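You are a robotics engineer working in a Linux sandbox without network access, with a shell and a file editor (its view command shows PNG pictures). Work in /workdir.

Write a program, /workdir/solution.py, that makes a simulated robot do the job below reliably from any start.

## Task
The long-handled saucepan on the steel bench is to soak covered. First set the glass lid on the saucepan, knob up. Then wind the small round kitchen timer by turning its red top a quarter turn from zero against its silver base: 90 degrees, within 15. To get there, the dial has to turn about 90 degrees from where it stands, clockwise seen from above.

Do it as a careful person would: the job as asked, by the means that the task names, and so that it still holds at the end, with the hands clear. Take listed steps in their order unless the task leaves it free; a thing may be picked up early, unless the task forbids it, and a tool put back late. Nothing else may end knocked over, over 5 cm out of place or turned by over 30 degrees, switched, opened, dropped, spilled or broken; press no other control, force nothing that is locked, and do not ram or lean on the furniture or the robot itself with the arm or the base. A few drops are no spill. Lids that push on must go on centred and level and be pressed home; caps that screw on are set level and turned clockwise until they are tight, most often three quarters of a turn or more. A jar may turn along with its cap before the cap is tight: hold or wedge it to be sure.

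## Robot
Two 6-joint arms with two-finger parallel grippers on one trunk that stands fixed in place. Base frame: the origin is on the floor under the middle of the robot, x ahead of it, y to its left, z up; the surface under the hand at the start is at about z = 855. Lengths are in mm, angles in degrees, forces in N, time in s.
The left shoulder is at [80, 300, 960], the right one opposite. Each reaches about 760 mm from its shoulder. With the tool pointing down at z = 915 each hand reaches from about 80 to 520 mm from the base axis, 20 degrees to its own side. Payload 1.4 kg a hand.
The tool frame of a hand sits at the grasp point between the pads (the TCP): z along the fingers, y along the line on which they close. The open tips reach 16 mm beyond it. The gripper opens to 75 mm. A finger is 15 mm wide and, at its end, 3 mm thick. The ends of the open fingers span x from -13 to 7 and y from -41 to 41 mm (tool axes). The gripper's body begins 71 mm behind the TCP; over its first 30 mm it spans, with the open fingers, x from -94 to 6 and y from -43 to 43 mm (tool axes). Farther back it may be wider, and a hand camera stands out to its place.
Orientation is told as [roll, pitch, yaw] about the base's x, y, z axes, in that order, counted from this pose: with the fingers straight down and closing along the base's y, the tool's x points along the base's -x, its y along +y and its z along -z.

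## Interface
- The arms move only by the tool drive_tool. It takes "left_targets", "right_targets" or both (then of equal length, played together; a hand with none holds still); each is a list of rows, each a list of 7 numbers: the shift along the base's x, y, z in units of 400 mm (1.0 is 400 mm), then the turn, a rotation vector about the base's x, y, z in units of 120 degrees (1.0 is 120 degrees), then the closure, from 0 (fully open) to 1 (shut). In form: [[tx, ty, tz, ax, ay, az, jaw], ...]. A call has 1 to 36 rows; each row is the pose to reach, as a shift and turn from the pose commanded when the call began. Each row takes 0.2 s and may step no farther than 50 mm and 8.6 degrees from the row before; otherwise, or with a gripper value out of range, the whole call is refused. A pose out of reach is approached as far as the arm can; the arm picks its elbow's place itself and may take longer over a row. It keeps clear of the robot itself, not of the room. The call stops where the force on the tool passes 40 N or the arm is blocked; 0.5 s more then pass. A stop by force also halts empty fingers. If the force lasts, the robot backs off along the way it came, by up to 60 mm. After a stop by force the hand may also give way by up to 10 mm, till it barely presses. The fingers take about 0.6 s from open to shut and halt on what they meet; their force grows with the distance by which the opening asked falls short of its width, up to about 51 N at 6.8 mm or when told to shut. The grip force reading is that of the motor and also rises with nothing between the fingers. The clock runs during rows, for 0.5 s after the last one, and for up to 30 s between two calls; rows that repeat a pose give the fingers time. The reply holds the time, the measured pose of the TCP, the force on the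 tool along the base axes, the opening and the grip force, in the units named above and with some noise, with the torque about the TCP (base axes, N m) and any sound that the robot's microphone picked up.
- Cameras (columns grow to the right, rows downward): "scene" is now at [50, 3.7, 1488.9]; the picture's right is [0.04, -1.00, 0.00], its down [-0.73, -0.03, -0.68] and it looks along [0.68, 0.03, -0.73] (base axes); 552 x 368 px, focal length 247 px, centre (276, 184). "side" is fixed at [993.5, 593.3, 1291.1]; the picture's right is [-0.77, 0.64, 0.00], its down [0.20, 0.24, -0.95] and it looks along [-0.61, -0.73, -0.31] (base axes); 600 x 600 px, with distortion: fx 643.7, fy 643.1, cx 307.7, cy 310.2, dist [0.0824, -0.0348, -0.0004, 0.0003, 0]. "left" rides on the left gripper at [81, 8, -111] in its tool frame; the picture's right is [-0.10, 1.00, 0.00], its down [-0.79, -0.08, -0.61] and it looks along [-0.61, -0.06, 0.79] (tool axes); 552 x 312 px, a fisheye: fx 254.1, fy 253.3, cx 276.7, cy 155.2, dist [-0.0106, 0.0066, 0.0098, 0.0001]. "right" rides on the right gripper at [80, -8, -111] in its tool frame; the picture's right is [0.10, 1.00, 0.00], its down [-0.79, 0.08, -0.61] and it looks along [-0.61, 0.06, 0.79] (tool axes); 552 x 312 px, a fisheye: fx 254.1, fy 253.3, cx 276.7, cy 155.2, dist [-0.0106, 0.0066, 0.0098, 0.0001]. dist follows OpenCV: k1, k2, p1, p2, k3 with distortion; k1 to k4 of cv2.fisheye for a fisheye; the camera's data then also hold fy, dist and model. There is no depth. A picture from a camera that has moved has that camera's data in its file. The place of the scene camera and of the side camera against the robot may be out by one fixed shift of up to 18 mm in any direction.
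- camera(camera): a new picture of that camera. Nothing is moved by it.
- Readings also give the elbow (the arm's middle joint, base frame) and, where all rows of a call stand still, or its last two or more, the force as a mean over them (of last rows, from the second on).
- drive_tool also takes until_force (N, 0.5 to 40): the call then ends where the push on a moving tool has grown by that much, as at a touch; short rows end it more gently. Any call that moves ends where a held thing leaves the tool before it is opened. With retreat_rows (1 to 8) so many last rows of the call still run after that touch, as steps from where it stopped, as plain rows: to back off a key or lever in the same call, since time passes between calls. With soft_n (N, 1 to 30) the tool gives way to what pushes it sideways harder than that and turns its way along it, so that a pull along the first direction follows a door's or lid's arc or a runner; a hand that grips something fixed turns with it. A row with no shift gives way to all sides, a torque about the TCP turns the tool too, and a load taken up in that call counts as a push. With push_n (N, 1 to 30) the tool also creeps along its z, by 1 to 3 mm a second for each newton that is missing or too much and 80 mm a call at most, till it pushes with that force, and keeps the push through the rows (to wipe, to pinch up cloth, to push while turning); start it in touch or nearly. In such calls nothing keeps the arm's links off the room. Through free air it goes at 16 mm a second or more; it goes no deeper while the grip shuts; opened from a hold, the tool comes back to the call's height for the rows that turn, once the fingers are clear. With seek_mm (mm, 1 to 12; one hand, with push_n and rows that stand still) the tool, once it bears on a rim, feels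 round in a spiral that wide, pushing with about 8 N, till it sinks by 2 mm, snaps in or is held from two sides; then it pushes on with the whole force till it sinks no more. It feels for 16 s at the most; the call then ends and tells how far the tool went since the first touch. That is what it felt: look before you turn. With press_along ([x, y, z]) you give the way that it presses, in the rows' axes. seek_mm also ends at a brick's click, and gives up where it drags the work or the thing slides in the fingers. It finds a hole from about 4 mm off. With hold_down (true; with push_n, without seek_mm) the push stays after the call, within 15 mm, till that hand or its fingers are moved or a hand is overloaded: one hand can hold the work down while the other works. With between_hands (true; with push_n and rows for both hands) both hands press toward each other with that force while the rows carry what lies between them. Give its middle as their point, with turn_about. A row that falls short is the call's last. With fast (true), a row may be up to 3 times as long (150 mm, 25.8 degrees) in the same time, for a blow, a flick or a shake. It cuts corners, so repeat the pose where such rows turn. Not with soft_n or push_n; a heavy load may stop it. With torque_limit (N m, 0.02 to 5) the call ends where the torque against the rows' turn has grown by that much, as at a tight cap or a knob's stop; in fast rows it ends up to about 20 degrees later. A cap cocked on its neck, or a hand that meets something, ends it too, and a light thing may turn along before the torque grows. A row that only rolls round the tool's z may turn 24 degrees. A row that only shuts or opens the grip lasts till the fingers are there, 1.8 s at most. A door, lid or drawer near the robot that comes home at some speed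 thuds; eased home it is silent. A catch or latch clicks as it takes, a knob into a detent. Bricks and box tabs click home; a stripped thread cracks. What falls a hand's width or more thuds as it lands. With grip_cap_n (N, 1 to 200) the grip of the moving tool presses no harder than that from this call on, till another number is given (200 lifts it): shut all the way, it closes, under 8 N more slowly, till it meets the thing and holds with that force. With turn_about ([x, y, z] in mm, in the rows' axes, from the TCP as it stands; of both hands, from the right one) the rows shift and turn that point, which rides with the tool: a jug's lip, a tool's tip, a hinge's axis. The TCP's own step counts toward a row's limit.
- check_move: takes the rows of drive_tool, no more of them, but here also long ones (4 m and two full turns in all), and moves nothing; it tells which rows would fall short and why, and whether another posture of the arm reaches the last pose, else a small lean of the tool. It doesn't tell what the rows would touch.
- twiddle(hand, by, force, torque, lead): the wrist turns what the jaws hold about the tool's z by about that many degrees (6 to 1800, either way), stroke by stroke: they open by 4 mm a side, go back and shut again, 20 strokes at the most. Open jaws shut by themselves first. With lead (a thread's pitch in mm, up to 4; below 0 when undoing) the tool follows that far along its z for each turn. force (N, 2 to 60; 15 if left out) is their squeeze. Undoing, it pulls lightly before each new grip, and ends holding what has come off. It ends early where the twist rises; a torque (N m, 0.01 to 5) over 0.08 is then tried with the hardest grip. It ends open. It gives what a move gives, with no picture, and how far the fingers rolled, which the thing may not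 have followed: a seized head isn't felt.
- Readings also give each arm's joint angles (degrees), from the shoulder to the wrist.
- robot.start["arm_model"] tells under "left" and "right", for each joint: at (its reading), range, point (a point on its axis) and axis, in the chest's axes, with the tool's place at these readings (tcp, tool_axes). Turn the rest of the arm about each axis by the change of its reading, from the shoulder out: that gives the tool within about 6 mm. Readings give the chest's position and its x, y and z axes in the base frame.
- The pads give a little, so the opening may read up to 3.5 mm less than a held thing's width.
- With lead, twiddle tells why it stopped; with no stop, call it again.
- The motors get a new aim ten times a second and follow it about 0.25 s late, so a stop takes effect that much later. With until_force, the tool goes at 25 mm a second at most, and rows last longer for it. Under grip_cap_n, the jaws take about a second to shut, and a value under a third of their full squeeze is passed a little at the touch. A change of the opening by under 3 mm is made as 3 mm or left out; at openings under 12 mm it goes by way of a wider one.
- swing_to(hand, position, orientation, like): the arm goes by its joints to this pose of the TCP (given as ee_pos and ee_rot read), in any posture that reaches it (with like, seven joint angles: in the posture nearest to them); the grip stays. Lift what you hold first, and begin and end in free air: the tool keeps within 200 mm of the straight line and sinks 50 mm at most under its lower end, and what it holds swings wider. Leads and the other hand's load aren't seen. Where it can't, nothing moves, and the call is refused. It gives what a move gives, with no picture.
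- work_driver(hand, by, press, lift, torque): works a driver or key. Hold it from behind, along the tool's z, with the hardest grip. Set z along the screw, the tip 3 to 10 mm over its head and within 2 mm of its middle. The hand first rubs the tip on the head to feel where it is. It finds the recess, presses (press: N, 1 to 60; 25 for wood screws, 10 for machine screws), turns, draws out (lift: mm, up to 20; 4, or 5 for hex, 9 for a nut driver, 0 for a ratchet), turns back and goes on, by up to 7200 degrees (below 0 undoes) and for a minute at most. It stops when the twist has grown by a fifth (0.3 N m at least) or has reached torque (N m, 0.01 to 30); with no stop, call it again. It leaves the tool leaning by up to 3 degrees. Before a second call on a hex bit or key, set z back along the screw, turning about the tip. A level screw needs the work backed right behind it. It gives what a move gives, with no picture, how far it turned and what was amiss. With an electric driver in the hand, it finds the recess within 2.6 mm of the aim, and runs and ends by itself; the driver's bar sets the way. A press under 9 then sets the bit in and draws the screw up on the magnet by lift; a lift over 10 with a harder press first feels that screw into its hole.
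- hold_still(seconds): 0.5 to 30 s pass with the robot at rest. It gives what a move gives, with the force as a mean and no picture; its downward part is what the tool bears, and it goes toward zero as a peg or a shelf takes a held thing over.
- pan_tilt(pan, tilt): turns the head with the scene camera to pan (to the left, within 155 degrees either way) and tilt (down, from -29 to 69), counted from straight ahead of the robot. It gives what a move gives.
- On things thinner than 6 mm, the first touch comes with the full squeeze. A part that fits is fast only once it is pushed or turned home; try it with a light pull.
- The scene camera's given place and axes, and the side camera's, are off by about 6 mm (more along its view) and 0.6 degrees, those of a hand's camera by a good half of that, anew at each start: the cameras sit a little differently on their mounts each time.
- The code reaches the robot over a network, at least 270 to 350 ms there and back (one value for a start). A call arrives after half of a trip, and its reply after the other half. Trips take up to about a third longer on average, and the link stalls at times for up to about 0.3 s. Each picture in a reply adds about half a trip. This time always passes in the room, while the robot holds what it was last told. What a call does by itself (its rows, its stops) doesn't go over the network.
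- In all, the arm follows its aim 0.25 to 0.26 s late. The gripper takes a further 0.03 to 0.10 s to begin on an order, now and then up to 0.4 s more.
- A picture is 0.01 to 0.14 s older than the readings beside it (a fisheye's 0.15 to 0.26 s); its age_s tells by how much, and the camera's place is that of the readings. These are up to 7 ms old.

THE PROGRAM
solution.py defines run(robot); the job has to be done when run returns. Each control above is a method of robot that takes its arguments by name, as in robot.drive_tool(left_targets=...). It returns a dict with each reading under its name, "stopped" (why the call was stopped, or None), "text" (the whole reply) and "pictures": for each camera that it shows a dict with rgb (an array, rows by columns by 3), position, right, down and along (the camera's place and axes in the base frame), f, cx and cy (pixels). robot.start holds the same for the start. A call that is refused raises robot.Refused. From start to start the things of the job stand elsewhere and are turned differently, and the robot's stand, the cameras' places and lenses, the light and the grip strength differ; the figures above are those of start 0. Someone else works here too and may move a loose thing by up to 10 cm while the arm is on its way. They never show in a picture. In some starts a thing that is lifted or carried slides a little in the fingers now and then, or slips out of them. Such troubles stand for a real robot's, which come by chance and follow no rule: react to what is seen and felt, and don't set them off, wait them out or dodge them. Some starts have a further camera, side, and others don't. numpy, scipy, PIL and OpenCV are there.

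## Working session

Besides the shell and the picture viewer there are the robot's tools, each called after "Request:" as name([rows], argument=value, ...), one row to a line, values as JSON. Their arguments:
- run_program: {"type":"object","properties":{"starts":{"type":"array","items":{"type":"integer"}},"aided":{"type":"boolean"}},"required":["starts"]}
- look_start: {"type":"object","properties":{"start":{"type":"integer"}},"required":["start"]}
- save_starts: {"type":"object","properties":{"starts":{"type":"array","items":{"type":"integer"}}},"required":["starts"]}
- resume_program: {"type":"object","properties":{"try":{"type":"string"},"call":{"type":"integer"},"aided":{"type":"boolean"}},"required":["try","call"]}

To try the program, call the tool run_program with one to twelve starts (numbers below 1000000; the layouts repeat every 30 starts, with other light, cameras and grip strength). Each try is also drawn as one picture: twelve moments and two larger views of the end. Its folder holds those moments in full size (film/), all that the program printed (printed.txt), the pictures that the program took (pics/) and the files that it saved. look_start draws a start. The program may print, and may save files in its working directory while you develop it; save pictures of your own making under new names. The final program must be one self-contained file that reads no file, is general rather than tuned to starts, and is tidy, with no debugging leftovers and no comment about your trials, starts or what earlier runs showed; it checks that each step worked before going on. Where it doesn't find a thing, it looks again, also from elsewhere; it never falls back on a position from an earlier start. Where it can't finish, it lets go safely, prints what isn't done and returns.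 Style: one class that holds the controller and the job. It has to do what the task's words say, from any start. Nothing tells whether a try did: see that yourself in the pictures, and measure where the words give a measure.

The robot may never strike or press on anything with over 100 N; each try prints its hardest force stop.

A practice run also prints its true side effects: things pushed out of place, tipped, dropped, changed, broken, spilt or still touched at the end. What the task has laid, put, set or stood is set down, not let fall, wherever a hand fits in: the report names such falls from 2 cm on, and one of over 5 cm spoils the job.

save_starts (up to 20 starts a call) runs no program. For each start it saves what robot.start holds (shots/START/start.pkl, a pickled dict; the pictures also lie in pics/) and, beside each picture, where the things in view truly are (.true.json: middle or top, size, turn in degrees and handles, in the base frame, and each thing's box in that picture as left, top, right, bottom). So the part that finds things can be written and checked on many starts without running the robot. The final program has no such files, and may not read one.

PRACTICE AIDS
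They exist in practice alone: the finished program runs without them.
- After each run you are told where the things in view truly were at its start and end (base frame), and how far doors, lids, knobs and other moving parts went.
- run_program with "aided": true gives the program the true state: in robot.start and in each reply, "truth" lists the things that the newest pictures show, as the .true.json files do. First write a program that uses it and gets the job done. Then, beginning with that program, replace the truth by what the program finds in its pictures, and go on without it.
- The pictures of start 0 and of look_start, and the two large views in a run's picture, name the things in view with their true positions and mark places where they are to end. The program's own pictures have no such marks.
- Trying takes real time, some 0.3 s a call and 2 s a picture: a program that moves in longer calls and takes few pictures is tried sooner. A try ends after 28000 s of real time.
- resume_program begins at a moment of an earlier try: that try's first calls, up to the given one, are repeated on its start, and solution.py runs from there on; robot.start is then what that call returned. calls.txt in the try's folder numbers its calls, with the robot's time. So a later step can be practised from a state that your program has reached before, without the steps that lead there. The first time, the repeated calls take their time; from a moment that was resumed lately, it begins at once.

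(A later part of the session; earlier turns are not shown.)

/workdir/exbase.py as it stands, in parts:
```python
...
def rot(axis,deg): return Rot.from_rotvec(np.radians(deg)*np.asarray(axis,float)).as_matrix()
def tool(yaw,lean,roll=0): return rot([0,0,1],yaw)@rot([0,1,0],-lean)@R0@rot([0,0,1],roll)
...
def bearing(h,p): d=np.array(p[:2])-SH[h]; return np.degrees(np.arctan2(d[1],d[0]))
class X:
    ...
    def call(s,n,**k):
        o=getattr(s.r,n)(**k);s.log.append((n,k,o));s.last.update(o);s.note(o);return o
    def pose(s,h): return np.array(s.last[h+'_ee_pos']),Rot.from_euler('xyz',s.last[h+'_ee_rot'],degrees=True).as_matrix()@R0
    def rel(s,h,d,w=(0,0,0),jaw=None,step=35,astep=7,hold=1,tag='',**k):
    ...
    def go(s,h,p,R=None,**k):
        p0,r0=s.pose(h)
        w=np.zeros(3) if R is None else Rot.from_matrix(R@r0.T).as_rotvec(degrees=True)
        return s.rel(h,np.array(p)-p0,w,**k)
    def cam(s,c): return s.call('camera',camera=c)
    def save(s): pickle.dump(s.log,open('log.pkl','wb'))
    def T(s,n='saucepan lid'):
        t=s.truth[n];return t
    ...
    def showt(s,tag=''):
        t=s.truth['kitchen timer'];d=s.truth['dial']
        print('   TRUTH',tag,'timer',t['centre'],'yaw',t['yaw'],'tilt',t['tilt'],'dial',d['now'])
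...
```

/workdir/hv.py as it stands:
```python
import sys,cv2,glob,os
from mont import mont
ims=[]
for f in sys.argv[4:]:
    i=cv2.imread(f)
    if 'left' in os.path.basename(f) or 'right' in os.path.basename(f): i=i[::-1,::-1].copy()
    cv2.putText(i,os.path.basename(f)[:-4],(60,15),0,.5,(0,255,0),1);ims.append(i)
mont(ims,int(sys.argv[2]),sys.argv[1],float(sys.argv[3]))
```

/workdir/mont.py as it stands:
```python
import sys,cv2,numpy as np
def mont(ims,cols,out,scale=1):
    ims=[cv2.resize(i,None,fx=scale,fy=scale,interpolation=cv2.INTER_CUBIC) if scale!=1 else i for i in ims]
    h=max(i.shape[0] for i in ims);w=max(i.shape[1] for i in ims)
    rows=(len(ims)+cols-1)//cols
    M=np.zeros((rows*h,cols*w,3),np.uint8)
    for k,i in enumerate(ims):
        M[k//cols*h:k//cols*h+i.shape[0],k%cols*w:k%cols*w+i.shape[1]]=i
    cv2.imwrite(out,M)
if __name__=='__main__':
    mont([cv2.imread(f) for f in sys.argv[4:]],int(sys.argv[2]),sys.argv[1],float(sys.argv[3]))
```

```bash
cd /workdir; R=runs/004_start0; head -52 $R/printed.txt | cut -c1-230; ls $R/pics/*png | xargs -n1 basename | tr '\n' ' '; python3 hv.py v/a.png 3 1.1 $(ls $R/pics/*right.png | tail -n +2); python3 hv.py v/b.png 3 1 $(ls $R/pics/*side.png | tail -n 3)  $(ls $R/pics/*scene.png | tail -n 3)
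```

```text
3  right d [ 0.  0. 70.] w [0. 0. 0.] moved [-1.4  0.5 64.2] pos [395.8, -300.0, 949.2] [0.5, 0.7, 0.1] F [-0.4, -0.4, -1.7] [0.0, -0.03, 0.0] w 75.1 0.1 t 3.2 None []
4  right d [114.9  70.7  -2.2] w [  4.2 -58.6   7.8] moved [117.1  69.1   3.3] pos [512.9, -230.9, 952.5] [0.3, -58.4, 8.5] F [3.1, -0.3, 0.0] [0.01, 0.01, 0.01] w 75.1 0.1 t 6.1 None []
5  right d [ 27.5   6.3 -30.5] w [-0.2  0.4  0.2] moved [ 24.8   6.5 -29.8] pos [537.7, -224.4, 922.7] [0.1, -58.3, 8.9] F [-5.3, -1.1, -0.7] [0.0, -0.01, -0.01] w 75.1 0.1 t 7.6 None []
7  right d [ 32.3   4.4 -15.7] w [-0.1  0.3 -0.1] moved [ 30.2   4.7 -17.3] pos [567.9, -219.7, 905.4] [0.1, -57.9, 9.0] F [-7.1, -1.3, 0.3] [-0.01, 0.1, 0.04] w 75.1 0.1 t 9.7 None []
8  right d [ 2.1 -0.3  1.6] w [-0.  -0.1 -0.2] moved [4.8 0.2 4.4] pos [572.7, -219.5, 909.8] [-0.3, -58.4, 9.1] F [-3.7, -1.2, 0.4] [0.04, -0.03, 0.01] w 75.1 0.1 t 11.0 None []
   TRUTH  lid [570.0, -220.0, 884.0] tilt 0 yaw -90.0 knob [570.0, -220.0, 907.0] [855.0, 913.0] pan [630.0, -83.0, 904.0] -90.0 0
10  right d [0. 0. 0.] w [0. 0. 0.] moved [0.  0.  0.1] pos [572.7, -219.5, 909.9] [-0.1, -58.3, 9.0] F [-2.0, 0.1, 1.0] [0.05, 0.12, 0.02] w 40.0 51.2 t 13.8 None []
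   TRUTH shut lid [570.0, -221.0, 884.0] tilt 0 yaw -90.0 knob [570.0, -221.0, 907.0] [855.0, 913.0] pan [630.0, -83.0, 904.0] -90.0 0
12  right d [ 0.  0. 25.] w [0. 0. 0.] moved [-4.5 -0.5  3.9] pos [568.2, -220.0, 913.8] [-0.1, -55.6, 9.0] F [0.4, -0.2, -3.4] [0.05, -0.2, -0.02] w 40.0 50.6 t 15.6 None []
   TRUTH lift lid [565.0, -222.0, 887.0] tilt 2 yaw -90.0 knob [565.0, -222.0, 910.0] [854.0, 920.0] pan [630.0, -83.0, 904.0] -90.0 0
14  right d [-60.   0.   0.] w [0. 0. 0.] moved [-63.4  -1.3  -1. ] pos [504.8, -221.3, 912.8] [-0.7, -53.8, 9.6] F [4.9, 0.1, -3.0] [0.01, 0.05, 0.06] w 40.0 51.3 t 17.7 None []
   TRUTH  lid [501.0, -223.0, 886.0] tilt 1 yaw -90.0 knob [502.0, -223.0, 909.0] [854.0, 918.0] pan [630.0, -83.0, 904.0] -90.0 0
15  right d [  0.   0. 100.] w [0. 0. 0.] moved [-2.1 -0.4 92.2] pos [502.7, -221.7, 1005.0] [-0.8, -53.1, 9.6] F [0.6, -0.3, -4.4] [0.05, -0.08, 0.03] w 40.0 50.4 t 19.4 None []
   TRUTH  lid [499.0, -223.0, 978.0] tilt 2 yaw -90.0 knob [500.0, -223.0, 1001.0] [944.0, 1011.0] pan [630.0, -83.0, 904.0] -90.0 0
19  right d [0. 0. 0.] w [  2.3 -14.8   0.1] moved [ 2.1  0.3 -2.2] pos [504.8, -221.4, 1002.8] [-0.7, -67.0, 9.6] F [3.3, 0.9, -2.5] [0.0, 0.07, -0.01] w 40.0 50.7 t 22.8 None []
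   TRUTH lean+15 lid [507.0, -222.0, 976.0] tilt 12 yaw -90.0 knob [502.0, -222.0, 999.0] [927.0, 1025.0] pan [630.0, -83.0, 904.0] -90.0 0
   TRUTH  lid [507.0, -222.0, 976.0] tilt 12 yaw -90.0 knob [502.0, -222.0, 999.0] [927.0, 1025.0] pan [630.0, -83.0, 904.0] -90.0 0
21  right d [0. 0. 0.] w [0. 0. 0.] moved [-0.2  0.  -0.1] pos [504.5, -221.3, 1002.6] [-0.7, -67.0, 9.6] F [3.8, 0.3, -2.2] [-0.01, 0.08, 0.04] w 40.1 31.9 t 28.3 None []
   TRUTH cap30 lid [507.0, -222.0, 976.0] tilt 12 yaw -90.0 knob [502.0, -222.0, 999.0] [927.0, 1025.0] pan [630.0, -83.0, 904.0] -90.0 0
22  right d [0. 0. 0.] w [0. 0. 0.] moved [-0.1  0.  -0.2] pos [504.4, -221.3, 1002.4] [-0.7, -67.0, 9.6] F [3.6, 1.3, -2.1] [-0.01, 0.05, 0.01] w 40.3 16.1 t 31.1 None []
   TRUTH cap15 lid [507.0, -222.0, 976.0] tilt 12 yaw -90.0 knob [502.0, -222.0, 998.0] [927.0, 1025.0] pan [630.0, -83.0, 904.0] -90.0 0
23  right d [0. 0. 0.] w [0. 0. 0.] moved [-0.1  0.1 -0.1] pos [504.3, -221.2, 1002.3] [-0.7, -67.0, 9.6] F [5.2, 0.6, -2.0] [-0.01, 0.07, 0.01] w 40.5 10.7 t 33.8 None []
   TRUTH cap8 lid [507.0, -222.0, 976.0] tilt 12 yaw -90.0 knob [502.0, -222.0, 998.0] [926.0, 1025.0] pan [630.0, -83.0, 904.0] -90.0 0
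24  right d [0. 0. 0.] w [0. 0. 0.] moved [ 0.  -0.1  0. ] pos [504.3, -221.3, 1002.3] [-0.7, -66.9, 9.6] F [2.1, 1.0, -3.0] [0.01, 0.05, -0.01] w 40.0 48.3 t 35.4 None []
25  right d [0. 0. 0.] w [-2.3 14.8 -0.1] moved [-2.6 -0.8  8.3] pos [501.7, -222.1, 1010.6] [-0.8, -53.8, 9.6] F [-3.7, -1.0, -4.5] [0.0, -0.03, -0.05] w 40.0 48.0 t 37.0 None []
   TRUTH back lid [498.0, -223.0, 984.0] tilt 1 yaw -90.0 knob [499.0, -223.0, 1007.0] [951.0, 1016.0] pan [630.0, -83.0, 904.0] -90.0 0
26  right d [ 39.8 175.5   9.4] w [ 1.8 -3.9 18.8] moved [ 41.2 170.1   6.2] pos [542.9, -52.0, 1016.8] [0.0, -57.5, 27.2] F [-4.1, -3.4, -4.1] [-0.01, -0.07, -0.01] w 40.0 48.5 t 39.3 None []
   TRUTH  lid [541.0, -54.0, 989.0] tilt 2 yaw -72.0 knob [540.0, -54.0, 1012.0] [956.0, 1022.0] pan [630.0, -83.0, 904.0] -90.0 0
30  right d [87.1 52.   3.2] w [ 0.2 -0.4  0.6] moved [91.1 52.2  3.4] pos [634.0, 0.2, 1020.2] [0.5, -58.0, 27.5] F [-10.0, -6.1, -7.4] [0.0, -0.09, -0.02] w 40.0 48.0 t 42.6 None []
   TRUTH  lid [633.0, -2.0, 991.0] tilt 2 yaw -71.0 knob [632.0, -3.0, 1015.0] [958.0, 1025.0] pan [630.0, -83.0, 904.0] -90.0 0
31  right d [-3.  2.  0.] w [0. 0. 0.] moved [-1.9  3.4  0.3] pos [632.1, 3.6, 1020.5] [0.5, -58.0, 27.8] F [-0.2, 0.2, -2.3] [-0.01, 0.0, 0.01] w 40.0 49.0 t 43.9 None []
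   TRUTH  lid [632.0, 1.0, 991.0] tilt 2 yaw -71.0 knob [631.0, 0.0, 1015.0] [958.0, 1025.0] pan [630.0, -83.0, 904.0] -90.0 0
32  right d [-2. -1.  0.] w [0. 0. 0.] moved [ -1.8  -0.7 -12.6] pos [630.3, 2.9, 1007.9] [0.3, -56.9, 28.0] F [8.0, 3.1, -0.7] [0.0, 0.04, 0.04] w 40.0 48.8 t 45.1 None []
   TRUTH  lid [629.0, 0.0, 978.0] tilt 1 yaw -71.0 knob [629.0, 0.0, 1001.0] [946.0, 1009.0] pan [630.0, -83.0, 904.0] -90.0 0
36  right d [ 1.  0. -6.] w [0. 0. 0.] moved [ 0.4  0.6 -6.7] pos [630.7, 3.5, 1001.2] [0.3, -56.9, 28.0] F [8.7, 3.4, -0.3] [-0.02, 0.03, 0.02] w 40.0 48.2 t 48.2 None []
   TRUTH  lid [629.0, 1.0, 971.0] tilt 1 yaw -71.0 knob [629.0, 1.0, 994.0] [941.0, 1001.0] pan [630.0, -83.0, 904.0] -90.0 0
37  right d [ 1. -1. -6.] w [0. 0. 0.] moved [ 1.2  0.2 -0.4] pos [631.9, 3.7, 1000.8] [0.3, -57.4, 28.0] F [7.5, 3.1, 0.2] [-0.06, 0.09, 0.0] w 40.0 48.6 t 49.7 None []
   TRUTH  lid [630.0, 1.0, 971.0] tilt 1 yaw -71.0 knob [630.0, 1.0, 994.0] [941.0, 1001.0] pan [630.0, -83.0, 904.0] -90.0 0
38  right d [ 0. -1. -6.] w [0. 0. 0.] moved [ 0.4 -0.3 -0.4] pos [632.3, 3.4, 1000.4] [0.3, -58.3, 27.9] F [7.3, 3.8, 0.8] [-0.03, 0.12, -0.01] w 40.0 48.6 t 51.2 None []
   TRUTH  lid [630.0, 1.0, 971.0] tilt 0 yaw -71.0 knob [630.0, 1.0, 994.0] [941.0, 1001.0] pan [630.0, -83.0, 904.0] -90.0 0
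39  right d [ 0. -1. -6.] w [0. 0. 0.] moved [ 0.1 -0.4 -0.2] pos [632.4, 3.0, 1000.2] [0.3, -59.1, 27.9] F [7.3, 4.0, 2.0] [0.02, 0.1, 0.02] w 40.0 48.2 t 52.7 None []
   TRUTH  lid [630.0, 1.0, 971.0] tilt 0 yaw -71.0 knob [630.0, 1.0, 994.0] [941.0, 1001.0] pan [630.0, -83.0, 904.0] -90.0 0
40  right d [ 0. -1. -6.] w [0. 0. 0.] moved [ 0.2 -0.4 -0.3] pos [632.6, 2.6, 999.9] [0.3, -59.8, 27.8] F [6.4, 3.6, 2.4] [-0.02, 0.12, -0.02] w 40.0 48.3 t 54.2 None []
   TRUTH  lid [630.0, 1.0, 971.0] tilt 0 yaw -71.0 knob [630.0, 1.0, 994.0] [941.0, 1001.0] pan [630.0, -83.0, 904.0] -90.0 0
41  right d [ 0. -1. -6.] w [0. 0. 0.] moved [ 0.5 -0.4 -0.4] pos [633.1, 2.2, 999.5] [0.4, -60.2, 27.7] F [4.5, 1.8, 3.8] [0.04, 0.13, 0.09] w 40.0 48.7 t 55.6 None []
   TRUTH  lid [630.0, 1.0, 971.0] tilt 0 yaw -71.0 knob [630.0, 1.0, 994.0] [941.0, 1001.0] pan [630.0, -83.0, 904.0] -90.0 0
42  right d [ 0. -1. -6.] w [0. 0. 0.] moved [ 0.2 -0.3 -0.3] pos [633.3, 1.9, 999.2] [0.5, -61.0, 27.7] F [1.8, 1.1, 1.9] [0.11, 0.09, -0.01] w 40.0 48.5 t 57.1 None []
   TRUTH  lid [630.0, 1.0, 971.0] tilt 0 yaw -71.0 knob [630.0, 1.0, 994.0] [941.0, 1001.0] pan [630.0, -83.0, 904.0] -90.0 0
43  right d [ 0. -1. -6.] w [0. 0. 0.] moved [ 0.3 -0.3 -0.1] pos [633.6, 1.6, 999.1] [0.6, -61.8, 27.6] F [3.5, 2.1, 3.2] [0.07, 0.18, 0.0] w 40.0 48.1 t 58.6 None []
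   TRUTH  lid [630.0, 1.0, 971.0] tilt 0 yaw -71.0 knob [630.0, 1.0, 994.0] [941.0, 1001.0] pan [630.0, -83.0, 904.0] -90.0 0
47  right d [0. 0. 0.] w [0. 0. 0.] moved [2.4 1.4 3.2] pos [636.0, 3.0, 1002.3] [0.7, -62.8, 27.4] F [2.2, 2.1, 2.2] [-0.04, 0.09, -0.02] w 75.1 0.1 t 62.1 None []
   TRUTH open lid [631.0, 1.0, 971.0] tilt 0 yaw -71.0 knob [630.0, 1.0, 994.0] [941.0, 1001.0] pan [630.0, -83.0, 904.0] -90.0 0
000_left.png 000_right.png 000_scene.png 000_side.png 002_scene.png 007_right.png 010_right.png 013_right.png 015_right.png 019_right.png 020_scene.png 021_side.png 033_right.png 034_scene.png 035_side.png 039_right.png 041_scene.png 042_side.png 053_right.png 054_scene.png 055_side.png 057_right.png 059_right.png 061_scene.png 062_side.png 
```

View /workdir/v/a.png

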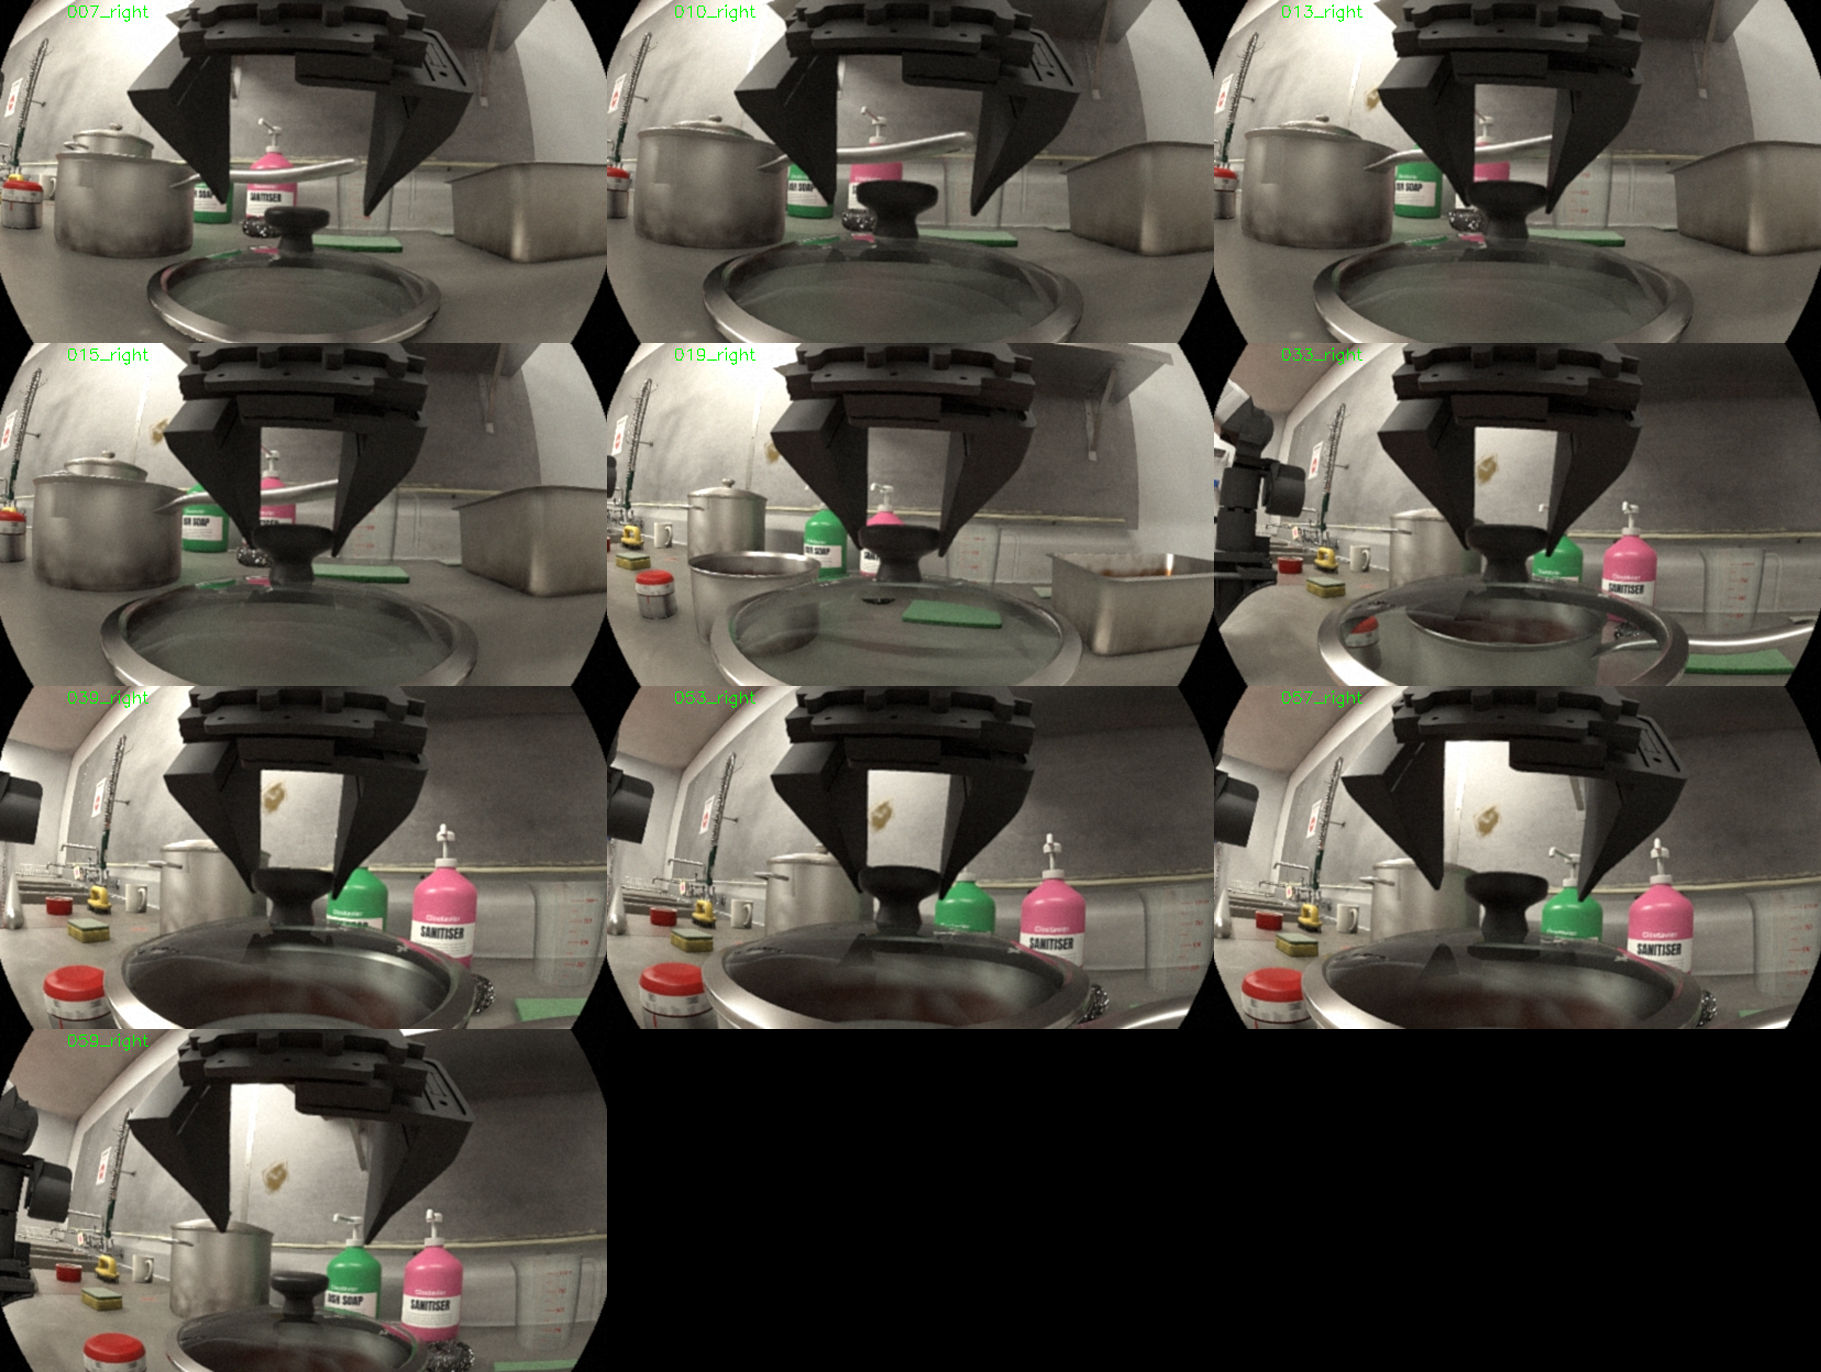

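View /workdir/v/b.png

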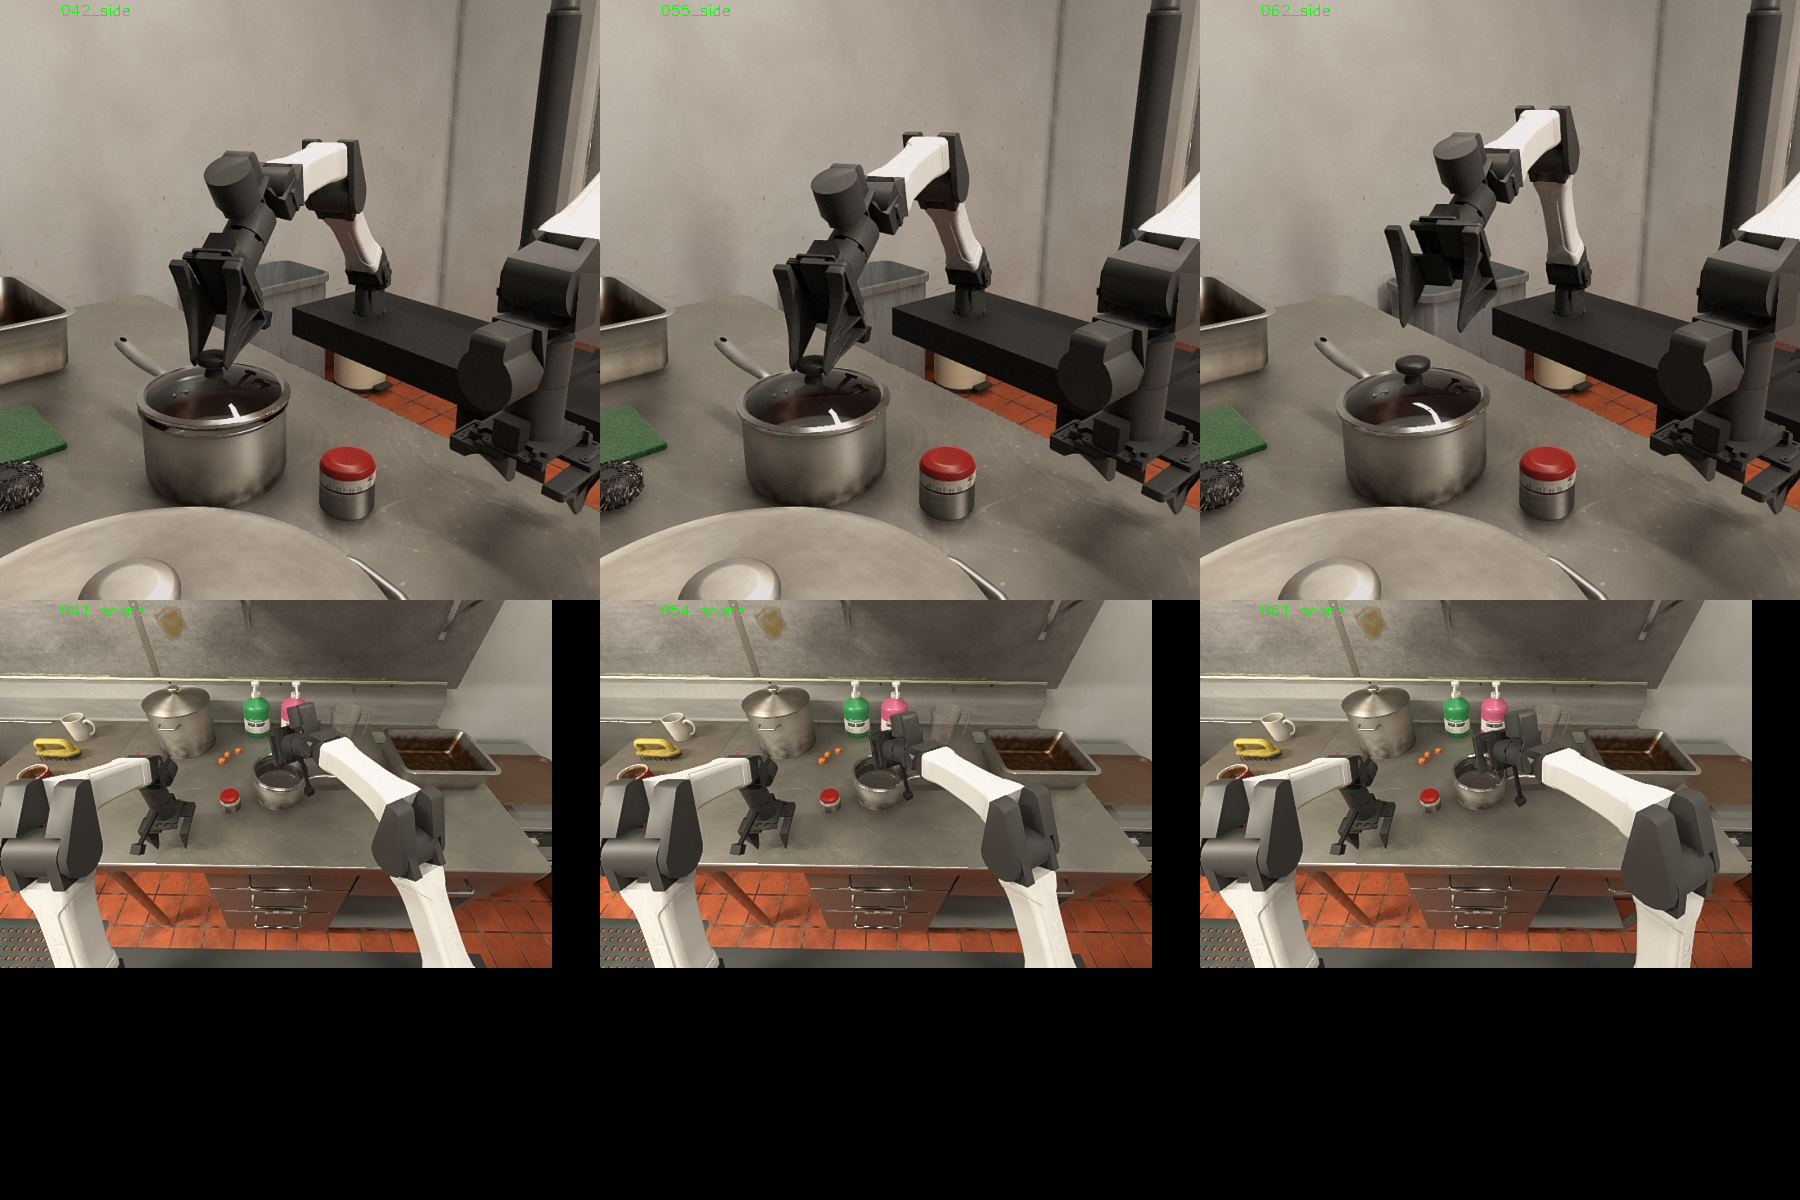

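```bash
cd /workdir; cat exbase.py > solution.py; cat >> solution.py <<'E'
def turn(x,h,c,deg,**k):
    n=int(np.ceil(abs(deg)/5))
    p=x.pose(h)[0];rows=[]
    for i in range(1,n+3):
        a=deg*min(1,i/n);q=c+rot([0,0,1],a)@(p-c)
        rows.append(list((q-p)/400)+[0,0,a/120,x.jaw[h]])
    o=x.call('drive_tool',left_targets=rows,**k)
    print('turn',deg,k,x.last['left_ee_pos'],x.last['left_ee_rot'],x.last['left_wrist_force'],x.last['left_wrist_torque'],x.last['left_width'],x.last['left_joint angles'],o['stopped']);x.showt()
def run(robot):
    x=X(robot);h='left'
    try:
        x.call('pan_tilt',pan=0,tilt=45);x.cam('scene')
        x.rel(h,[0,0,80])
        k=np.r_[x.T('dial')['centre'][:2],912];b=bearing(h,k)
        R=tool(b+45,0)
        x.go(h,k+[0,0,40],R);x.go(h,k+[0,0,40],R);x.cam(h)
        x.go(h,k,R);x.go(h,k,R);x.cam(h);x.showt()
        x.rel(h,[0,0,0],jaw=1,hold=4);x.cam(h);x.showt('shut')
        for i in range(2):turn(x,h,x.pose(h)[0],-15)
        x.cam(h)
        for i in range(3):
            x.rel(h,[0,0,-8]);x.showt()
            turn(x,h,x.pose(h)[0],-15)
        x.cam(h)
        turn(x,h,x.pose(h)[0],-15,push_n=15);x.cam(h);x.cam('side')
        x.rel(h,[0,0,0],jaw=0,hold=3);x.showt('open');x.cam(h)
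        x.rel(h,[0,0,60]);x.showt();x.cam(h)
        x.call('hold_still',seconds=30);x.showt()
        x.call('hold_still',seconds=30);x.showt()
    finally: x.save()
E
```

```text
(no output)
```

Request:
run_program(starts=[16], aided=true)

```text
start 16: the program ran to its end; ended at 95 s after 30 calls; force stops 0; side effects: none; picture: runs/005_start16/film.png
truly, at the start (base frame, mm): saucepan lid middle [520.0, -170.0, 884.0], turned -90.0 degrees; saucepan middle [580.0, -33.0, 904.0], turned -90.0 degrees; dial middle [427.0, 165.0, 903.0], turned to 0.0 degrees (shut 0.0, open 355.0); kitchen timer middle [427.0, 165.0, 872.0], turned 134.0 degrees; cutlery drawer middle [514.0, -425.0, 680.0], slid to 0.0 (shut 0.0, open 400.0); utensil drawer middle [519.0, 45.0, 704.0], slid to 0.0 (shut 0.0, open 400.0); carrot end middle [735.0, 275.0, 863.0], turned -10.0 degrees; sponge middle [620.0, 580.0, 871.0]; scouring pad middle [750.0, -190.0, 860.0], turned -90.0 degrees; steam pan middle [710.0, -510.0, 905.0], turned -90.0 degrees; carrot end middle [775.0, 260.0, 863.0], turned -90.0 degrees; carrot end middle [800.0, 220.0, 863.0], turned -50.0 degrees
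truly, at the end (base frame, mm): saucepan lid middle [520.0, -170.0, 884.0], turned -90.0 degrees; saucepan middle [580.0, -33.0, 904.0], turned -90.0 degrees; dial middle [418.0, 165.0, 903.0], turned to 1.0 degrees (shut 0.0, open 355.0); kitchen timer middle [418.0, 165.0, 872.0], turned 52.0 degrees; cutlery drawer middle [514.0, -425.0, 680.0], slid to 0.0 (shut 0.0, open 400.0); utensil drawer middle [519.0, 45.0, 704.0], slid to 0.0 (shut 0.0, open 400.0); carrot end middle [735.0, 275.0, 863.0], turned -10.0 degrees; carrot end middle [775.0, 260.0, 863.0], turned -90.0 degrees; scouring pad middle [750.0, -190.0, 860.0], turned -90.0 degrees; steam pan middle [710.0, -510.0, 905.0], turned -90.0 degrees; carrot end middle [800.0, 220.0, 863.0], turned -50.0 degrees; steel scourer middle [790.0, -50.0, 872.0], turned -90.0 degrees
truly, parts that move: dial turns from 0 (shut) to 355 (open) degrees: 0 at the start, 0 to 6.9 on the way, 1 at the end; cutlery drawer slides from 0 (shut) to 400 (open) mm: 0 at the start, 0 to 0 on the way, 0 at the end; utensil drawer slides from 0 (shut) to 400 (open) mm: 0 at the start, 0 to 0 on the way, 0 at the end; towel drawer slides from 0 (shut) to 400 (open) mm: 0 at the start, 0 to 0 on the way, 0 at the end
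0.3, 0.4, 10.9] [-5.7, 2.8, 0.9] [-0.02, -0.06, 0.11] 60.8 [16.9, 36.6, 0.0, 71.7, 72.2, 90.1, 27.8] None
   TRUTH  timer [425.0, 170.0, 872.0] yaw 120.0 tilt 0 dial 0.1
turn -15 {} [425.9, 165.7, 912.0] [0.3, 0.3, -4.4] [-1.6, 0.8, 1.6] [0.07, -0.09, 0.05] 60.8 [18.7, 38.0, 0.0, 69.5, 73.0, 90.2, 14.3] None
   TRUTH  timer [426.0, 168.0, 872.0] yaw 105.0 tilt 0 dial 0.1
15  left d [ 0.  0. -8.] w [0. 0. 0.] moved [ 0.3 -0.1 -0.3] pos [426.2, 165.6, 911.7] [0.3, 0.3, -4.4] F [5.7, -2.0, 6.9] [0.16, -0.02, 0.09] w 60.8 52.9 t 17.4 None []
   TRUTH  timer [426.0, 168.0, 872.0] yaw 105.0 tilt 0 dial 0.1
turn -15 {} [424.4, 166.5, 911.5] [0.5, 0.5, -19.0] [0.9, 0.4, 6.3] [0.07, -0.02, 0.09] 60.8 [20.2, 38.0, 0.0, 69.5, 73.0, 90.5, 1.2] None
   TRUTH  timer [424.0, 169.0, 872.0] yaw 90.0 tilt 0 dial 0.1
17  left d [ 0.  0. -8.] w [0. 0. 0.] moved [ 0.1 -0.1 -0.3] pos [424.5, 166.4, 911.2] [0.5, 0.5, -19.0] F [6.6, -1.5, 11.0] [0.02, 0.12, 0.13] w 60.8 53.3 t 20.4 None []
   TRUTH  timer [424.0, 169.0, 872.0] yaw 90.0 tilt 0 dial 0.1
turn -15 {} [423.1, 167.2, 911.5] [0.6, 0.8, -34.0] [3.3, -1.0, 10.3] [-0.07, 0.05, 0.16] 60.8 [21.8, 37.5, 0.0, 70.5, 72.7, 90.7, -12.2] None
   TRUTH  timer [423.0, 170.0, 872.0] yaw 77.0 tilt 0 dial 1.8
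19  left d [ 0.  0. -8.] w [0. 0. 0.] moved [-0.3  0.1 -0.2] pos [422.8, 167.3, 911.3] [0.7, 0.3, -34.0] F [4.3, -2.1, 14.4] [0.06, 0.4, 0.08] w 60.8 52.9 t 23.4 None []
   TRUTH  timer [423.0, 170.0, 872.0] yaw 77.0 tilt 0 dial 1.8
turn -15 {} [419.7, 164.4, 911.2] [0.6, 0.4, -49.0] [3.2, -2.1, 14.2] [-0.05, 0.25, 0.13] 60.8 [23.8, 35.4, 0.0, 73.8, 70.9, 90.8, -25.2] None
   TRUTH  timer [419.0, 166.0, 872.0] yaw 62.0 tilt 0 dial 1.9
turn -15 {'push_n': 15} [418.6, 164.9, 911.2] [0.6, 0.4, -63.5] [1.9, -2.8, 15.3] [0.21, 0.45, 0.19] 60.8 [25.0, 33.5, 0.0, 76.9, 69.6, 90.7, -38.5] None
   TRUTH  timer [418.0, 165.0, 872.0] yaw 52.0 tilt 0 dial 6.8
25  left d [0. 0. 0.] w [0. 0. 0.] moved [-0.3 -0.6  1.8] pos [418.3, 164.3, 913.0] [0.7, 0.3, -63.5] F [0.7, -0.6, 0.9] [0.01, 0.02, 0.01] w 74.8 0.1 t 30.9 None []
   TRUTH open timer [418.0, 165.0, 872.0] yaw 52.0 tilt 0 dial 6.5
27  left d [ 0.  0. 60.] w [0. 0. 0.] moved [ 5.7 -0.6 24.9] pos [424.0, 163.7, 937.9] [0.3, 0.8, -64.8] F [-8.7, 3.9, -2.8] [-0.03, -0.01, 0.08] w 74.8 0.0 t 32.8 None []
   TRUTH  timer [418.0, 165.0, 872.0] yaw 52.0 tilt 0 dial 6.4
   TRUTH  timer [418.0, 165.0, 872.0] yaw 52.0 tilt 0 dial 3.2
   TRUTH  timer [418.0, 165.0, 872.0] yaw 52.0 tilt 0 dial 1.0
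```

```bash
cd /workdir; R=$(ls -d runs/* | tail -1); cat $R/printed.txt | cut -c1-230; python3 hv.py v/a.png 3 1.1 $(ls $R/pics/*left.png | tail -n +2)
```

```text
3  left d [ 0.  0. 80.] w [0. 0. 0.] moved [-0.8  0.3 73.7] pos [396.3, 298.7, 959.3] [0.1, 1.0, -0.7] F [-0.3, -0.3, -2.3] [0.02, -0.02, -0.01] w 75.0 0.0 t 3.2 None []
4  left d [  30.7 -133.7   -7.3] w [ 0.1 -1.  25.5] moved [  30.6 -133.4    1.3] pos [426.9, 165.3, 960.6] [-0.3, -1.1, 24.6] F [-6.3, 2.5, -2.2] [-0.08, -0.02, -0.06] w 75.0 0.0 t 5.0 None []
5  left d [ 0.1 -0.3 -8.6] w [-0.2  1.1  0.2] moved [ 1.4  0.  -6.2] pos [428.3, 165.3, 954.4] [-0.2, -0.8, 24.8] F [0.6, 0.6, 1.0] [0.0, 0.05, -0.03] w 75.0 0.1 t 6.3 None []
7  left d [ -1.3  -0.3 -42.4] w [-0.2  0.8  0. ] moved [ -0.7  -0.3 -40.6] pos [427.6, 165.0, 913.8] [0.2, -0.1, 24.9] F [-1.0, 0.6, 1.5] [0.04, 0.01, -0.03] w 75.0 0.1 t 8.1 None []
8  left d [-0.6  0.  -1.8] w [-0.2  0.  -0.1] moved [-0.1 -0.3 -2.1] pos [427.5, 164.7, 911.7] [0.3, -0.1, 24.9] F [-0.7, 0.3, 1.9] [0.02, 0.01, -0.02] w 75.0 0.1 t 9.3 None []
   TRUTH  timer [427.0, 165.0, 872.0] yaw 134.0 tilt 0 dial 0.0
10  left d [0. 0. 0.] w [0. 0. 0.] moved [-0.2 -0.2 -0.1] pos [427.3, 164.5, 911.6] [0.1, 0.1, 24.8] F [-4.3, 1.1, 0.6] [0.08, -0.05, 0.02] w 60.8 52.6 t 11.8 None []
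   TRUTH shut timer [427.0, 166.0, 872.0] yaw 134.0 tilt 0 dial 0.0
turn -15 {} [425.0, 167.9, 911.6] [0.3, 0.4, 10.9] [-5.7, 2.8, 0.9] [-0.02, -0.06, 0.11] 60.8 [16.9, 36.6, 0.0, 71.7, 72.2, 90.1, 27.8] None
   TRUTH  timer [425.0, 170.0, 872.0] yaw 120.0 tilt 0 dial 0.1
turn -15 {} [425.9, 165.7, 912.0] [0.3, 0.3, -4.4] [-1.6, 0.8, 1.6] [0.07, -0.09, 0.05] 60.8 [18.7, 38.0, 0.0, 69.5, 73.0, 90.2, 14.3] None
   TRUTH  timer [426.0, 168.0, 872.0] yaw 105.0 tilt 0 dial 0.1
15  left d [ 0.  0. -8.] w [0. 0. 0.] moved [ 0.3 -0.1 -0.3] pos [426.2, 165.6, 911.7] [0.3, 0.3, -4.4] F [5.7, -2.0, 6.9] [0.16, -0.02, 0.09] w 60.8 52.9 t 17.4 None []
   TRUTH  timer [426.0, 168.0, 872.0] yaw 105.0 tilt 0 dial 0.1
turn -15 {} [424.4, 166.5, 911.5] [0.5, 0.5, -19.0] [0.9, 0.4, 6.3] [0.07, -0.02, 0.09] 60.8 [20.2, 38.0, 0.0, 69.5, 73.0, 90.5, 1.2] None
   TRUTH  timer [424.0, 169.0, 872.0] yaw 90.0 tilt 0 dial 0.1
17  left d [ 0.  0. -8.] w [0. 0. 0.] moved [ 0.1 -0.1 -0.3] pos [424.5, 166.4, 911.2] [0.5, 0.5, -19.0] F [6.6, -1.5, 11.0] [0.02, 0.12, 0.13] w 60.8 53.3 t 20.4 None []
   TRUTH  timer [424.0, 169.0, 872.0] yaw 90.0 tilt 0 dial 0.1
turn -15 {} [423.1, 167.2, 911.5] [0.6, 0.8, -34.0] [3.3, -1.0, 10.3] [-0.07, 0.05, 0.16] 60.8 [21.8, 37.5, 0.0, 70.5, 72.7, 90.7, -12.2] None
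   TRUTH  timer [423.0, 170.0, 872.0] yaw 77.0 tilt 0 dial 1.8
19  left d [ 0.  0. -8.] w [0. 0. 0.] moved [-0.3  0.1 -0.2] pos [422.8, 167.3, 911.3] [0.7, 0.3, -34.0] F [4.3, -2.1, 14.4] [0.06, 0.4, 0.08] w 60.8 52.9 t 23.4 None []
   TRUTH  timer [423.0, 170.0, 872.0] yaw 77.0 tilt 0 dial 1.8
turn -15 {} [419.7, 164.4, 911.2] [0.6, 0.4, -49.0] [3.2, -2.1, 14.2] [-0.05, 0.25, 0.13] 60.8 [23.8, 35.4, 0.0, 73.8, 70.9, 90.8, -25.2] None
   TRUTH  timer [419.0, 166.0, 872.0] yaw 62.0 tilt 0 dial 1.9
turn -15 {'push_n': 15} [418.6, 164.9, 911.2] [0.6, 0.4, -63.5] [1.9, -2.8, 15.3] [0.21, 0.45, 0.19] 60.8 [25.0, 33.5, 0.0, 76.9, 69.6, 90.7, -38.5] None
   TRUTH  timer [418.0, 165.0, 872.0] yaw 52.0 tilt 0 dial 6.8
25  left d [0. 0. 0.] w [0. 0. 0.] moved [-0.3 -0.6  1.8] pos [418.3, 164.3, 913.0] [0.7, 0.3, -63.5] F [0.7, -0.6, 0.9] [0.01, 0.02, 0.01] w 74.8 0.1 t 30.9 None []
   TRUTH open timer [418.0, 165.0, 872.0] yaw 52.0 tilt 0 dial 6.5
27  left d [ 0.  0. 60.] w [0. 0. 0.] moved [ 5.7 -0.6 24.9] pos [424.0, 163.7, 937.9] [0.3, 0.8, -64.8] F [-8.7, 3.9, -2.8] [-0.03, -0.01, 0.08] w 74.8 0.0 t 32.8 None []
   TRUTH  timer [418.0, 165.0, 872.0] yaw 52.0 tilt 0 dial 6.4
   TRUTH  timer [418.0, 165.0, 872.0] yaw 52.0 tilt 0 dial 3.2
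   TRUTH  timer [418.0, 165.0, 872.0] yaw 52.0 tilt 0 dial 1.0
```

View /workdir/v/a.png

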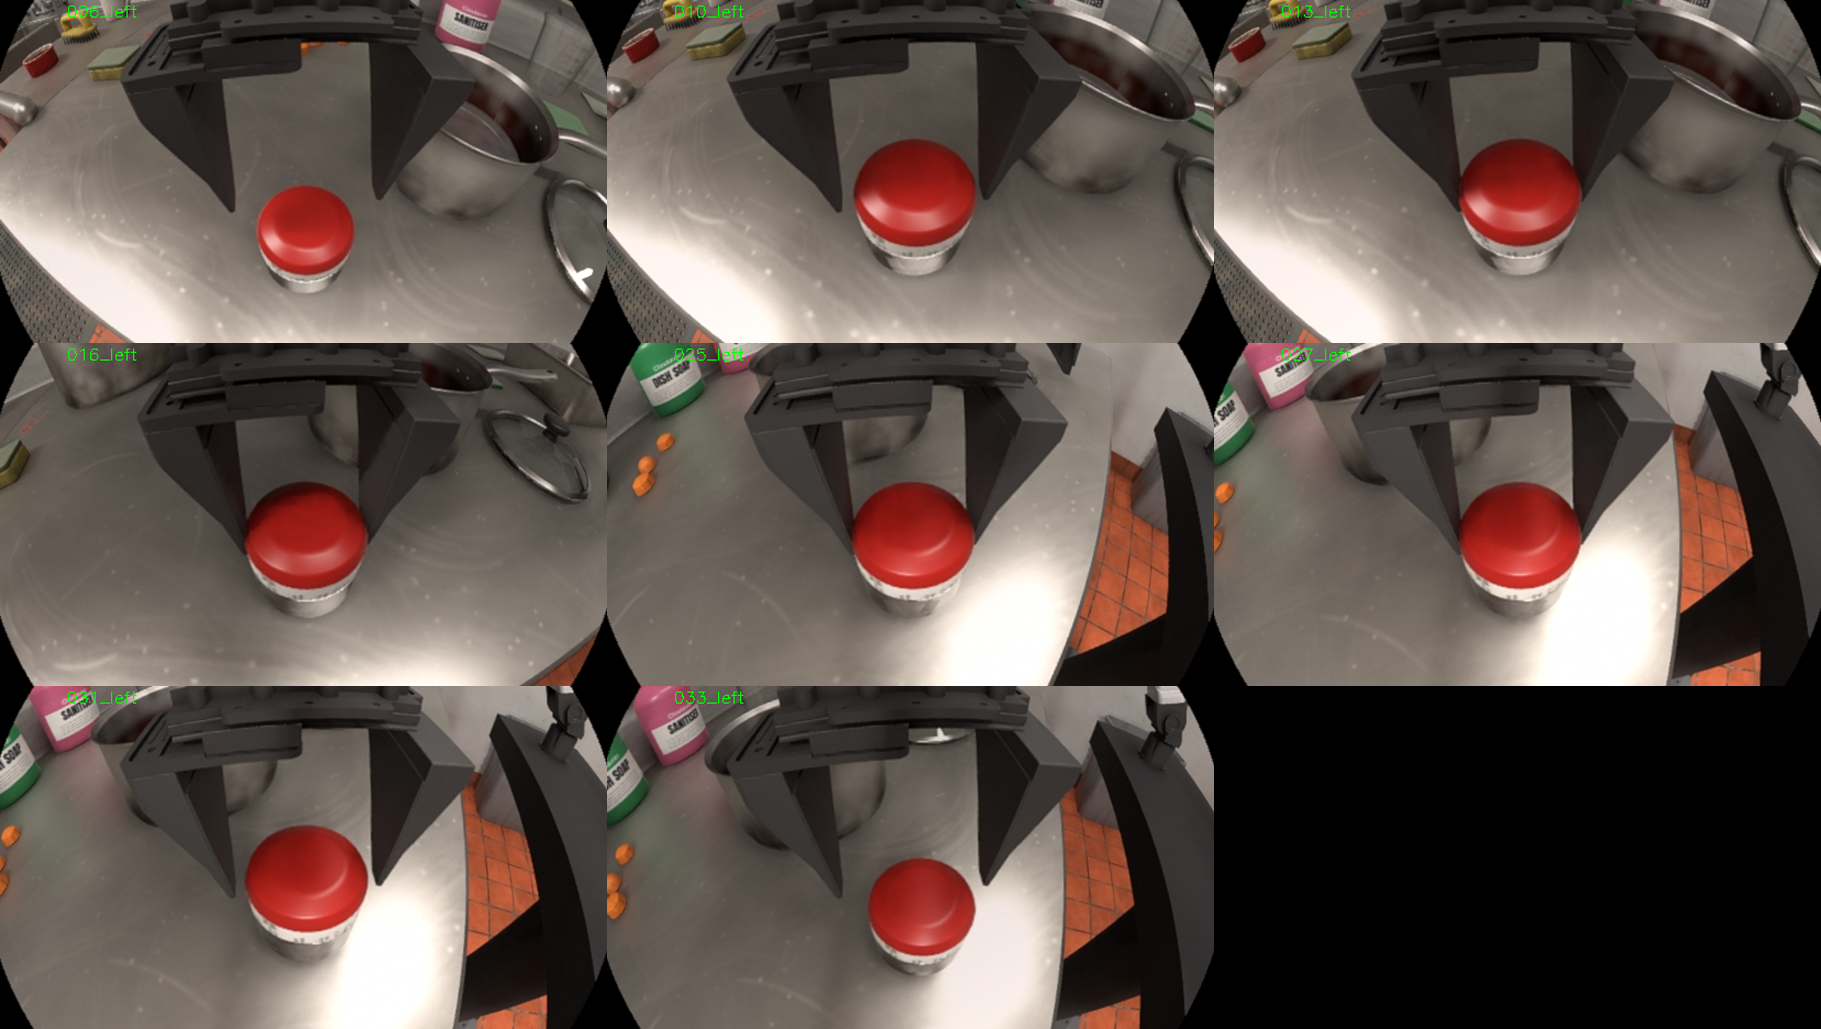

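```bash
cd /workdir; cat >> exbase.py <<'E'
def turn(x,h,c,deg,per=5,**k):
    n=int(max(1,np.ceil(abs(deg)/per)))
    p=x.pose(h)[0];rows=[]
    for i in range(1,n+3):
        a=deg*min(1,i/n);q=c+rot([0,0,1],a)@(p-c)
        rows.append(list((q-p)/400)+[0,0,a/120,x.jaw[h]])
    o=x.call('drive_tool',left_targets=rows,**k)
    print('turn',deg,k,x.last['left_ee_pos'],x.last['left_ee_rot'],x.last['left_wrist_force'],x.last['left_wrist_torque'],x.last['left_width'],o['stopped']);x.showt()
E
cat exbase.py > solution.py; cat >> solution.py <<'E'
def run(robot):
    x=X(robot);h='left'
    try:
        x.call('pan_tilt',pan=0,tilt=45);x.cam('scene')
        x.rel(h,[0,0,80])
        k=np.r_[x.T('dial')['centre'][:2],912];b=bearing(h,k)
        R=tool(b+45,0)
        x.go(h,k+[0,0,40],R);x.cam(h)
        k=np.r_[x.T('dial')['centre'][:2],912]
        x.go(h,k+[0,0,40],R)
        x.go(h,k,R);x.go(h,k,R)
        x.rel(h,[0,0,0],jaw=1,hold=4);x.showt('shut')
        for f in (20,25,30):
            x.rel(h,[0,0,0],hold=10,push_n=f,hold_down=True,tag='PUSH')
            turn(x,h,x.pose(h)[0],-30,push_n=f,hold_down=True)
        x.rel(h,[0,0,0],jaw=0,hold=3);x.showt('open');x.cam(h)
        x.rel(h,[0,0,60]);x.showt()
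    finally: x.save()
E
python3 - <<'E'
import cv2
from mont import mont
a=cv2.imread('shots/2/pics/000_side.png')[350:500,130:300];b=cv2.imread('shots/3/pics/000_side.png')[420:590,20:260];c=cv2.imread('runs/003_start0/pics/040_side.png')[300:470,310:520]
mont([a,b,c],3,'v/a.png',2.6)
E
```

```text
(no output)
```

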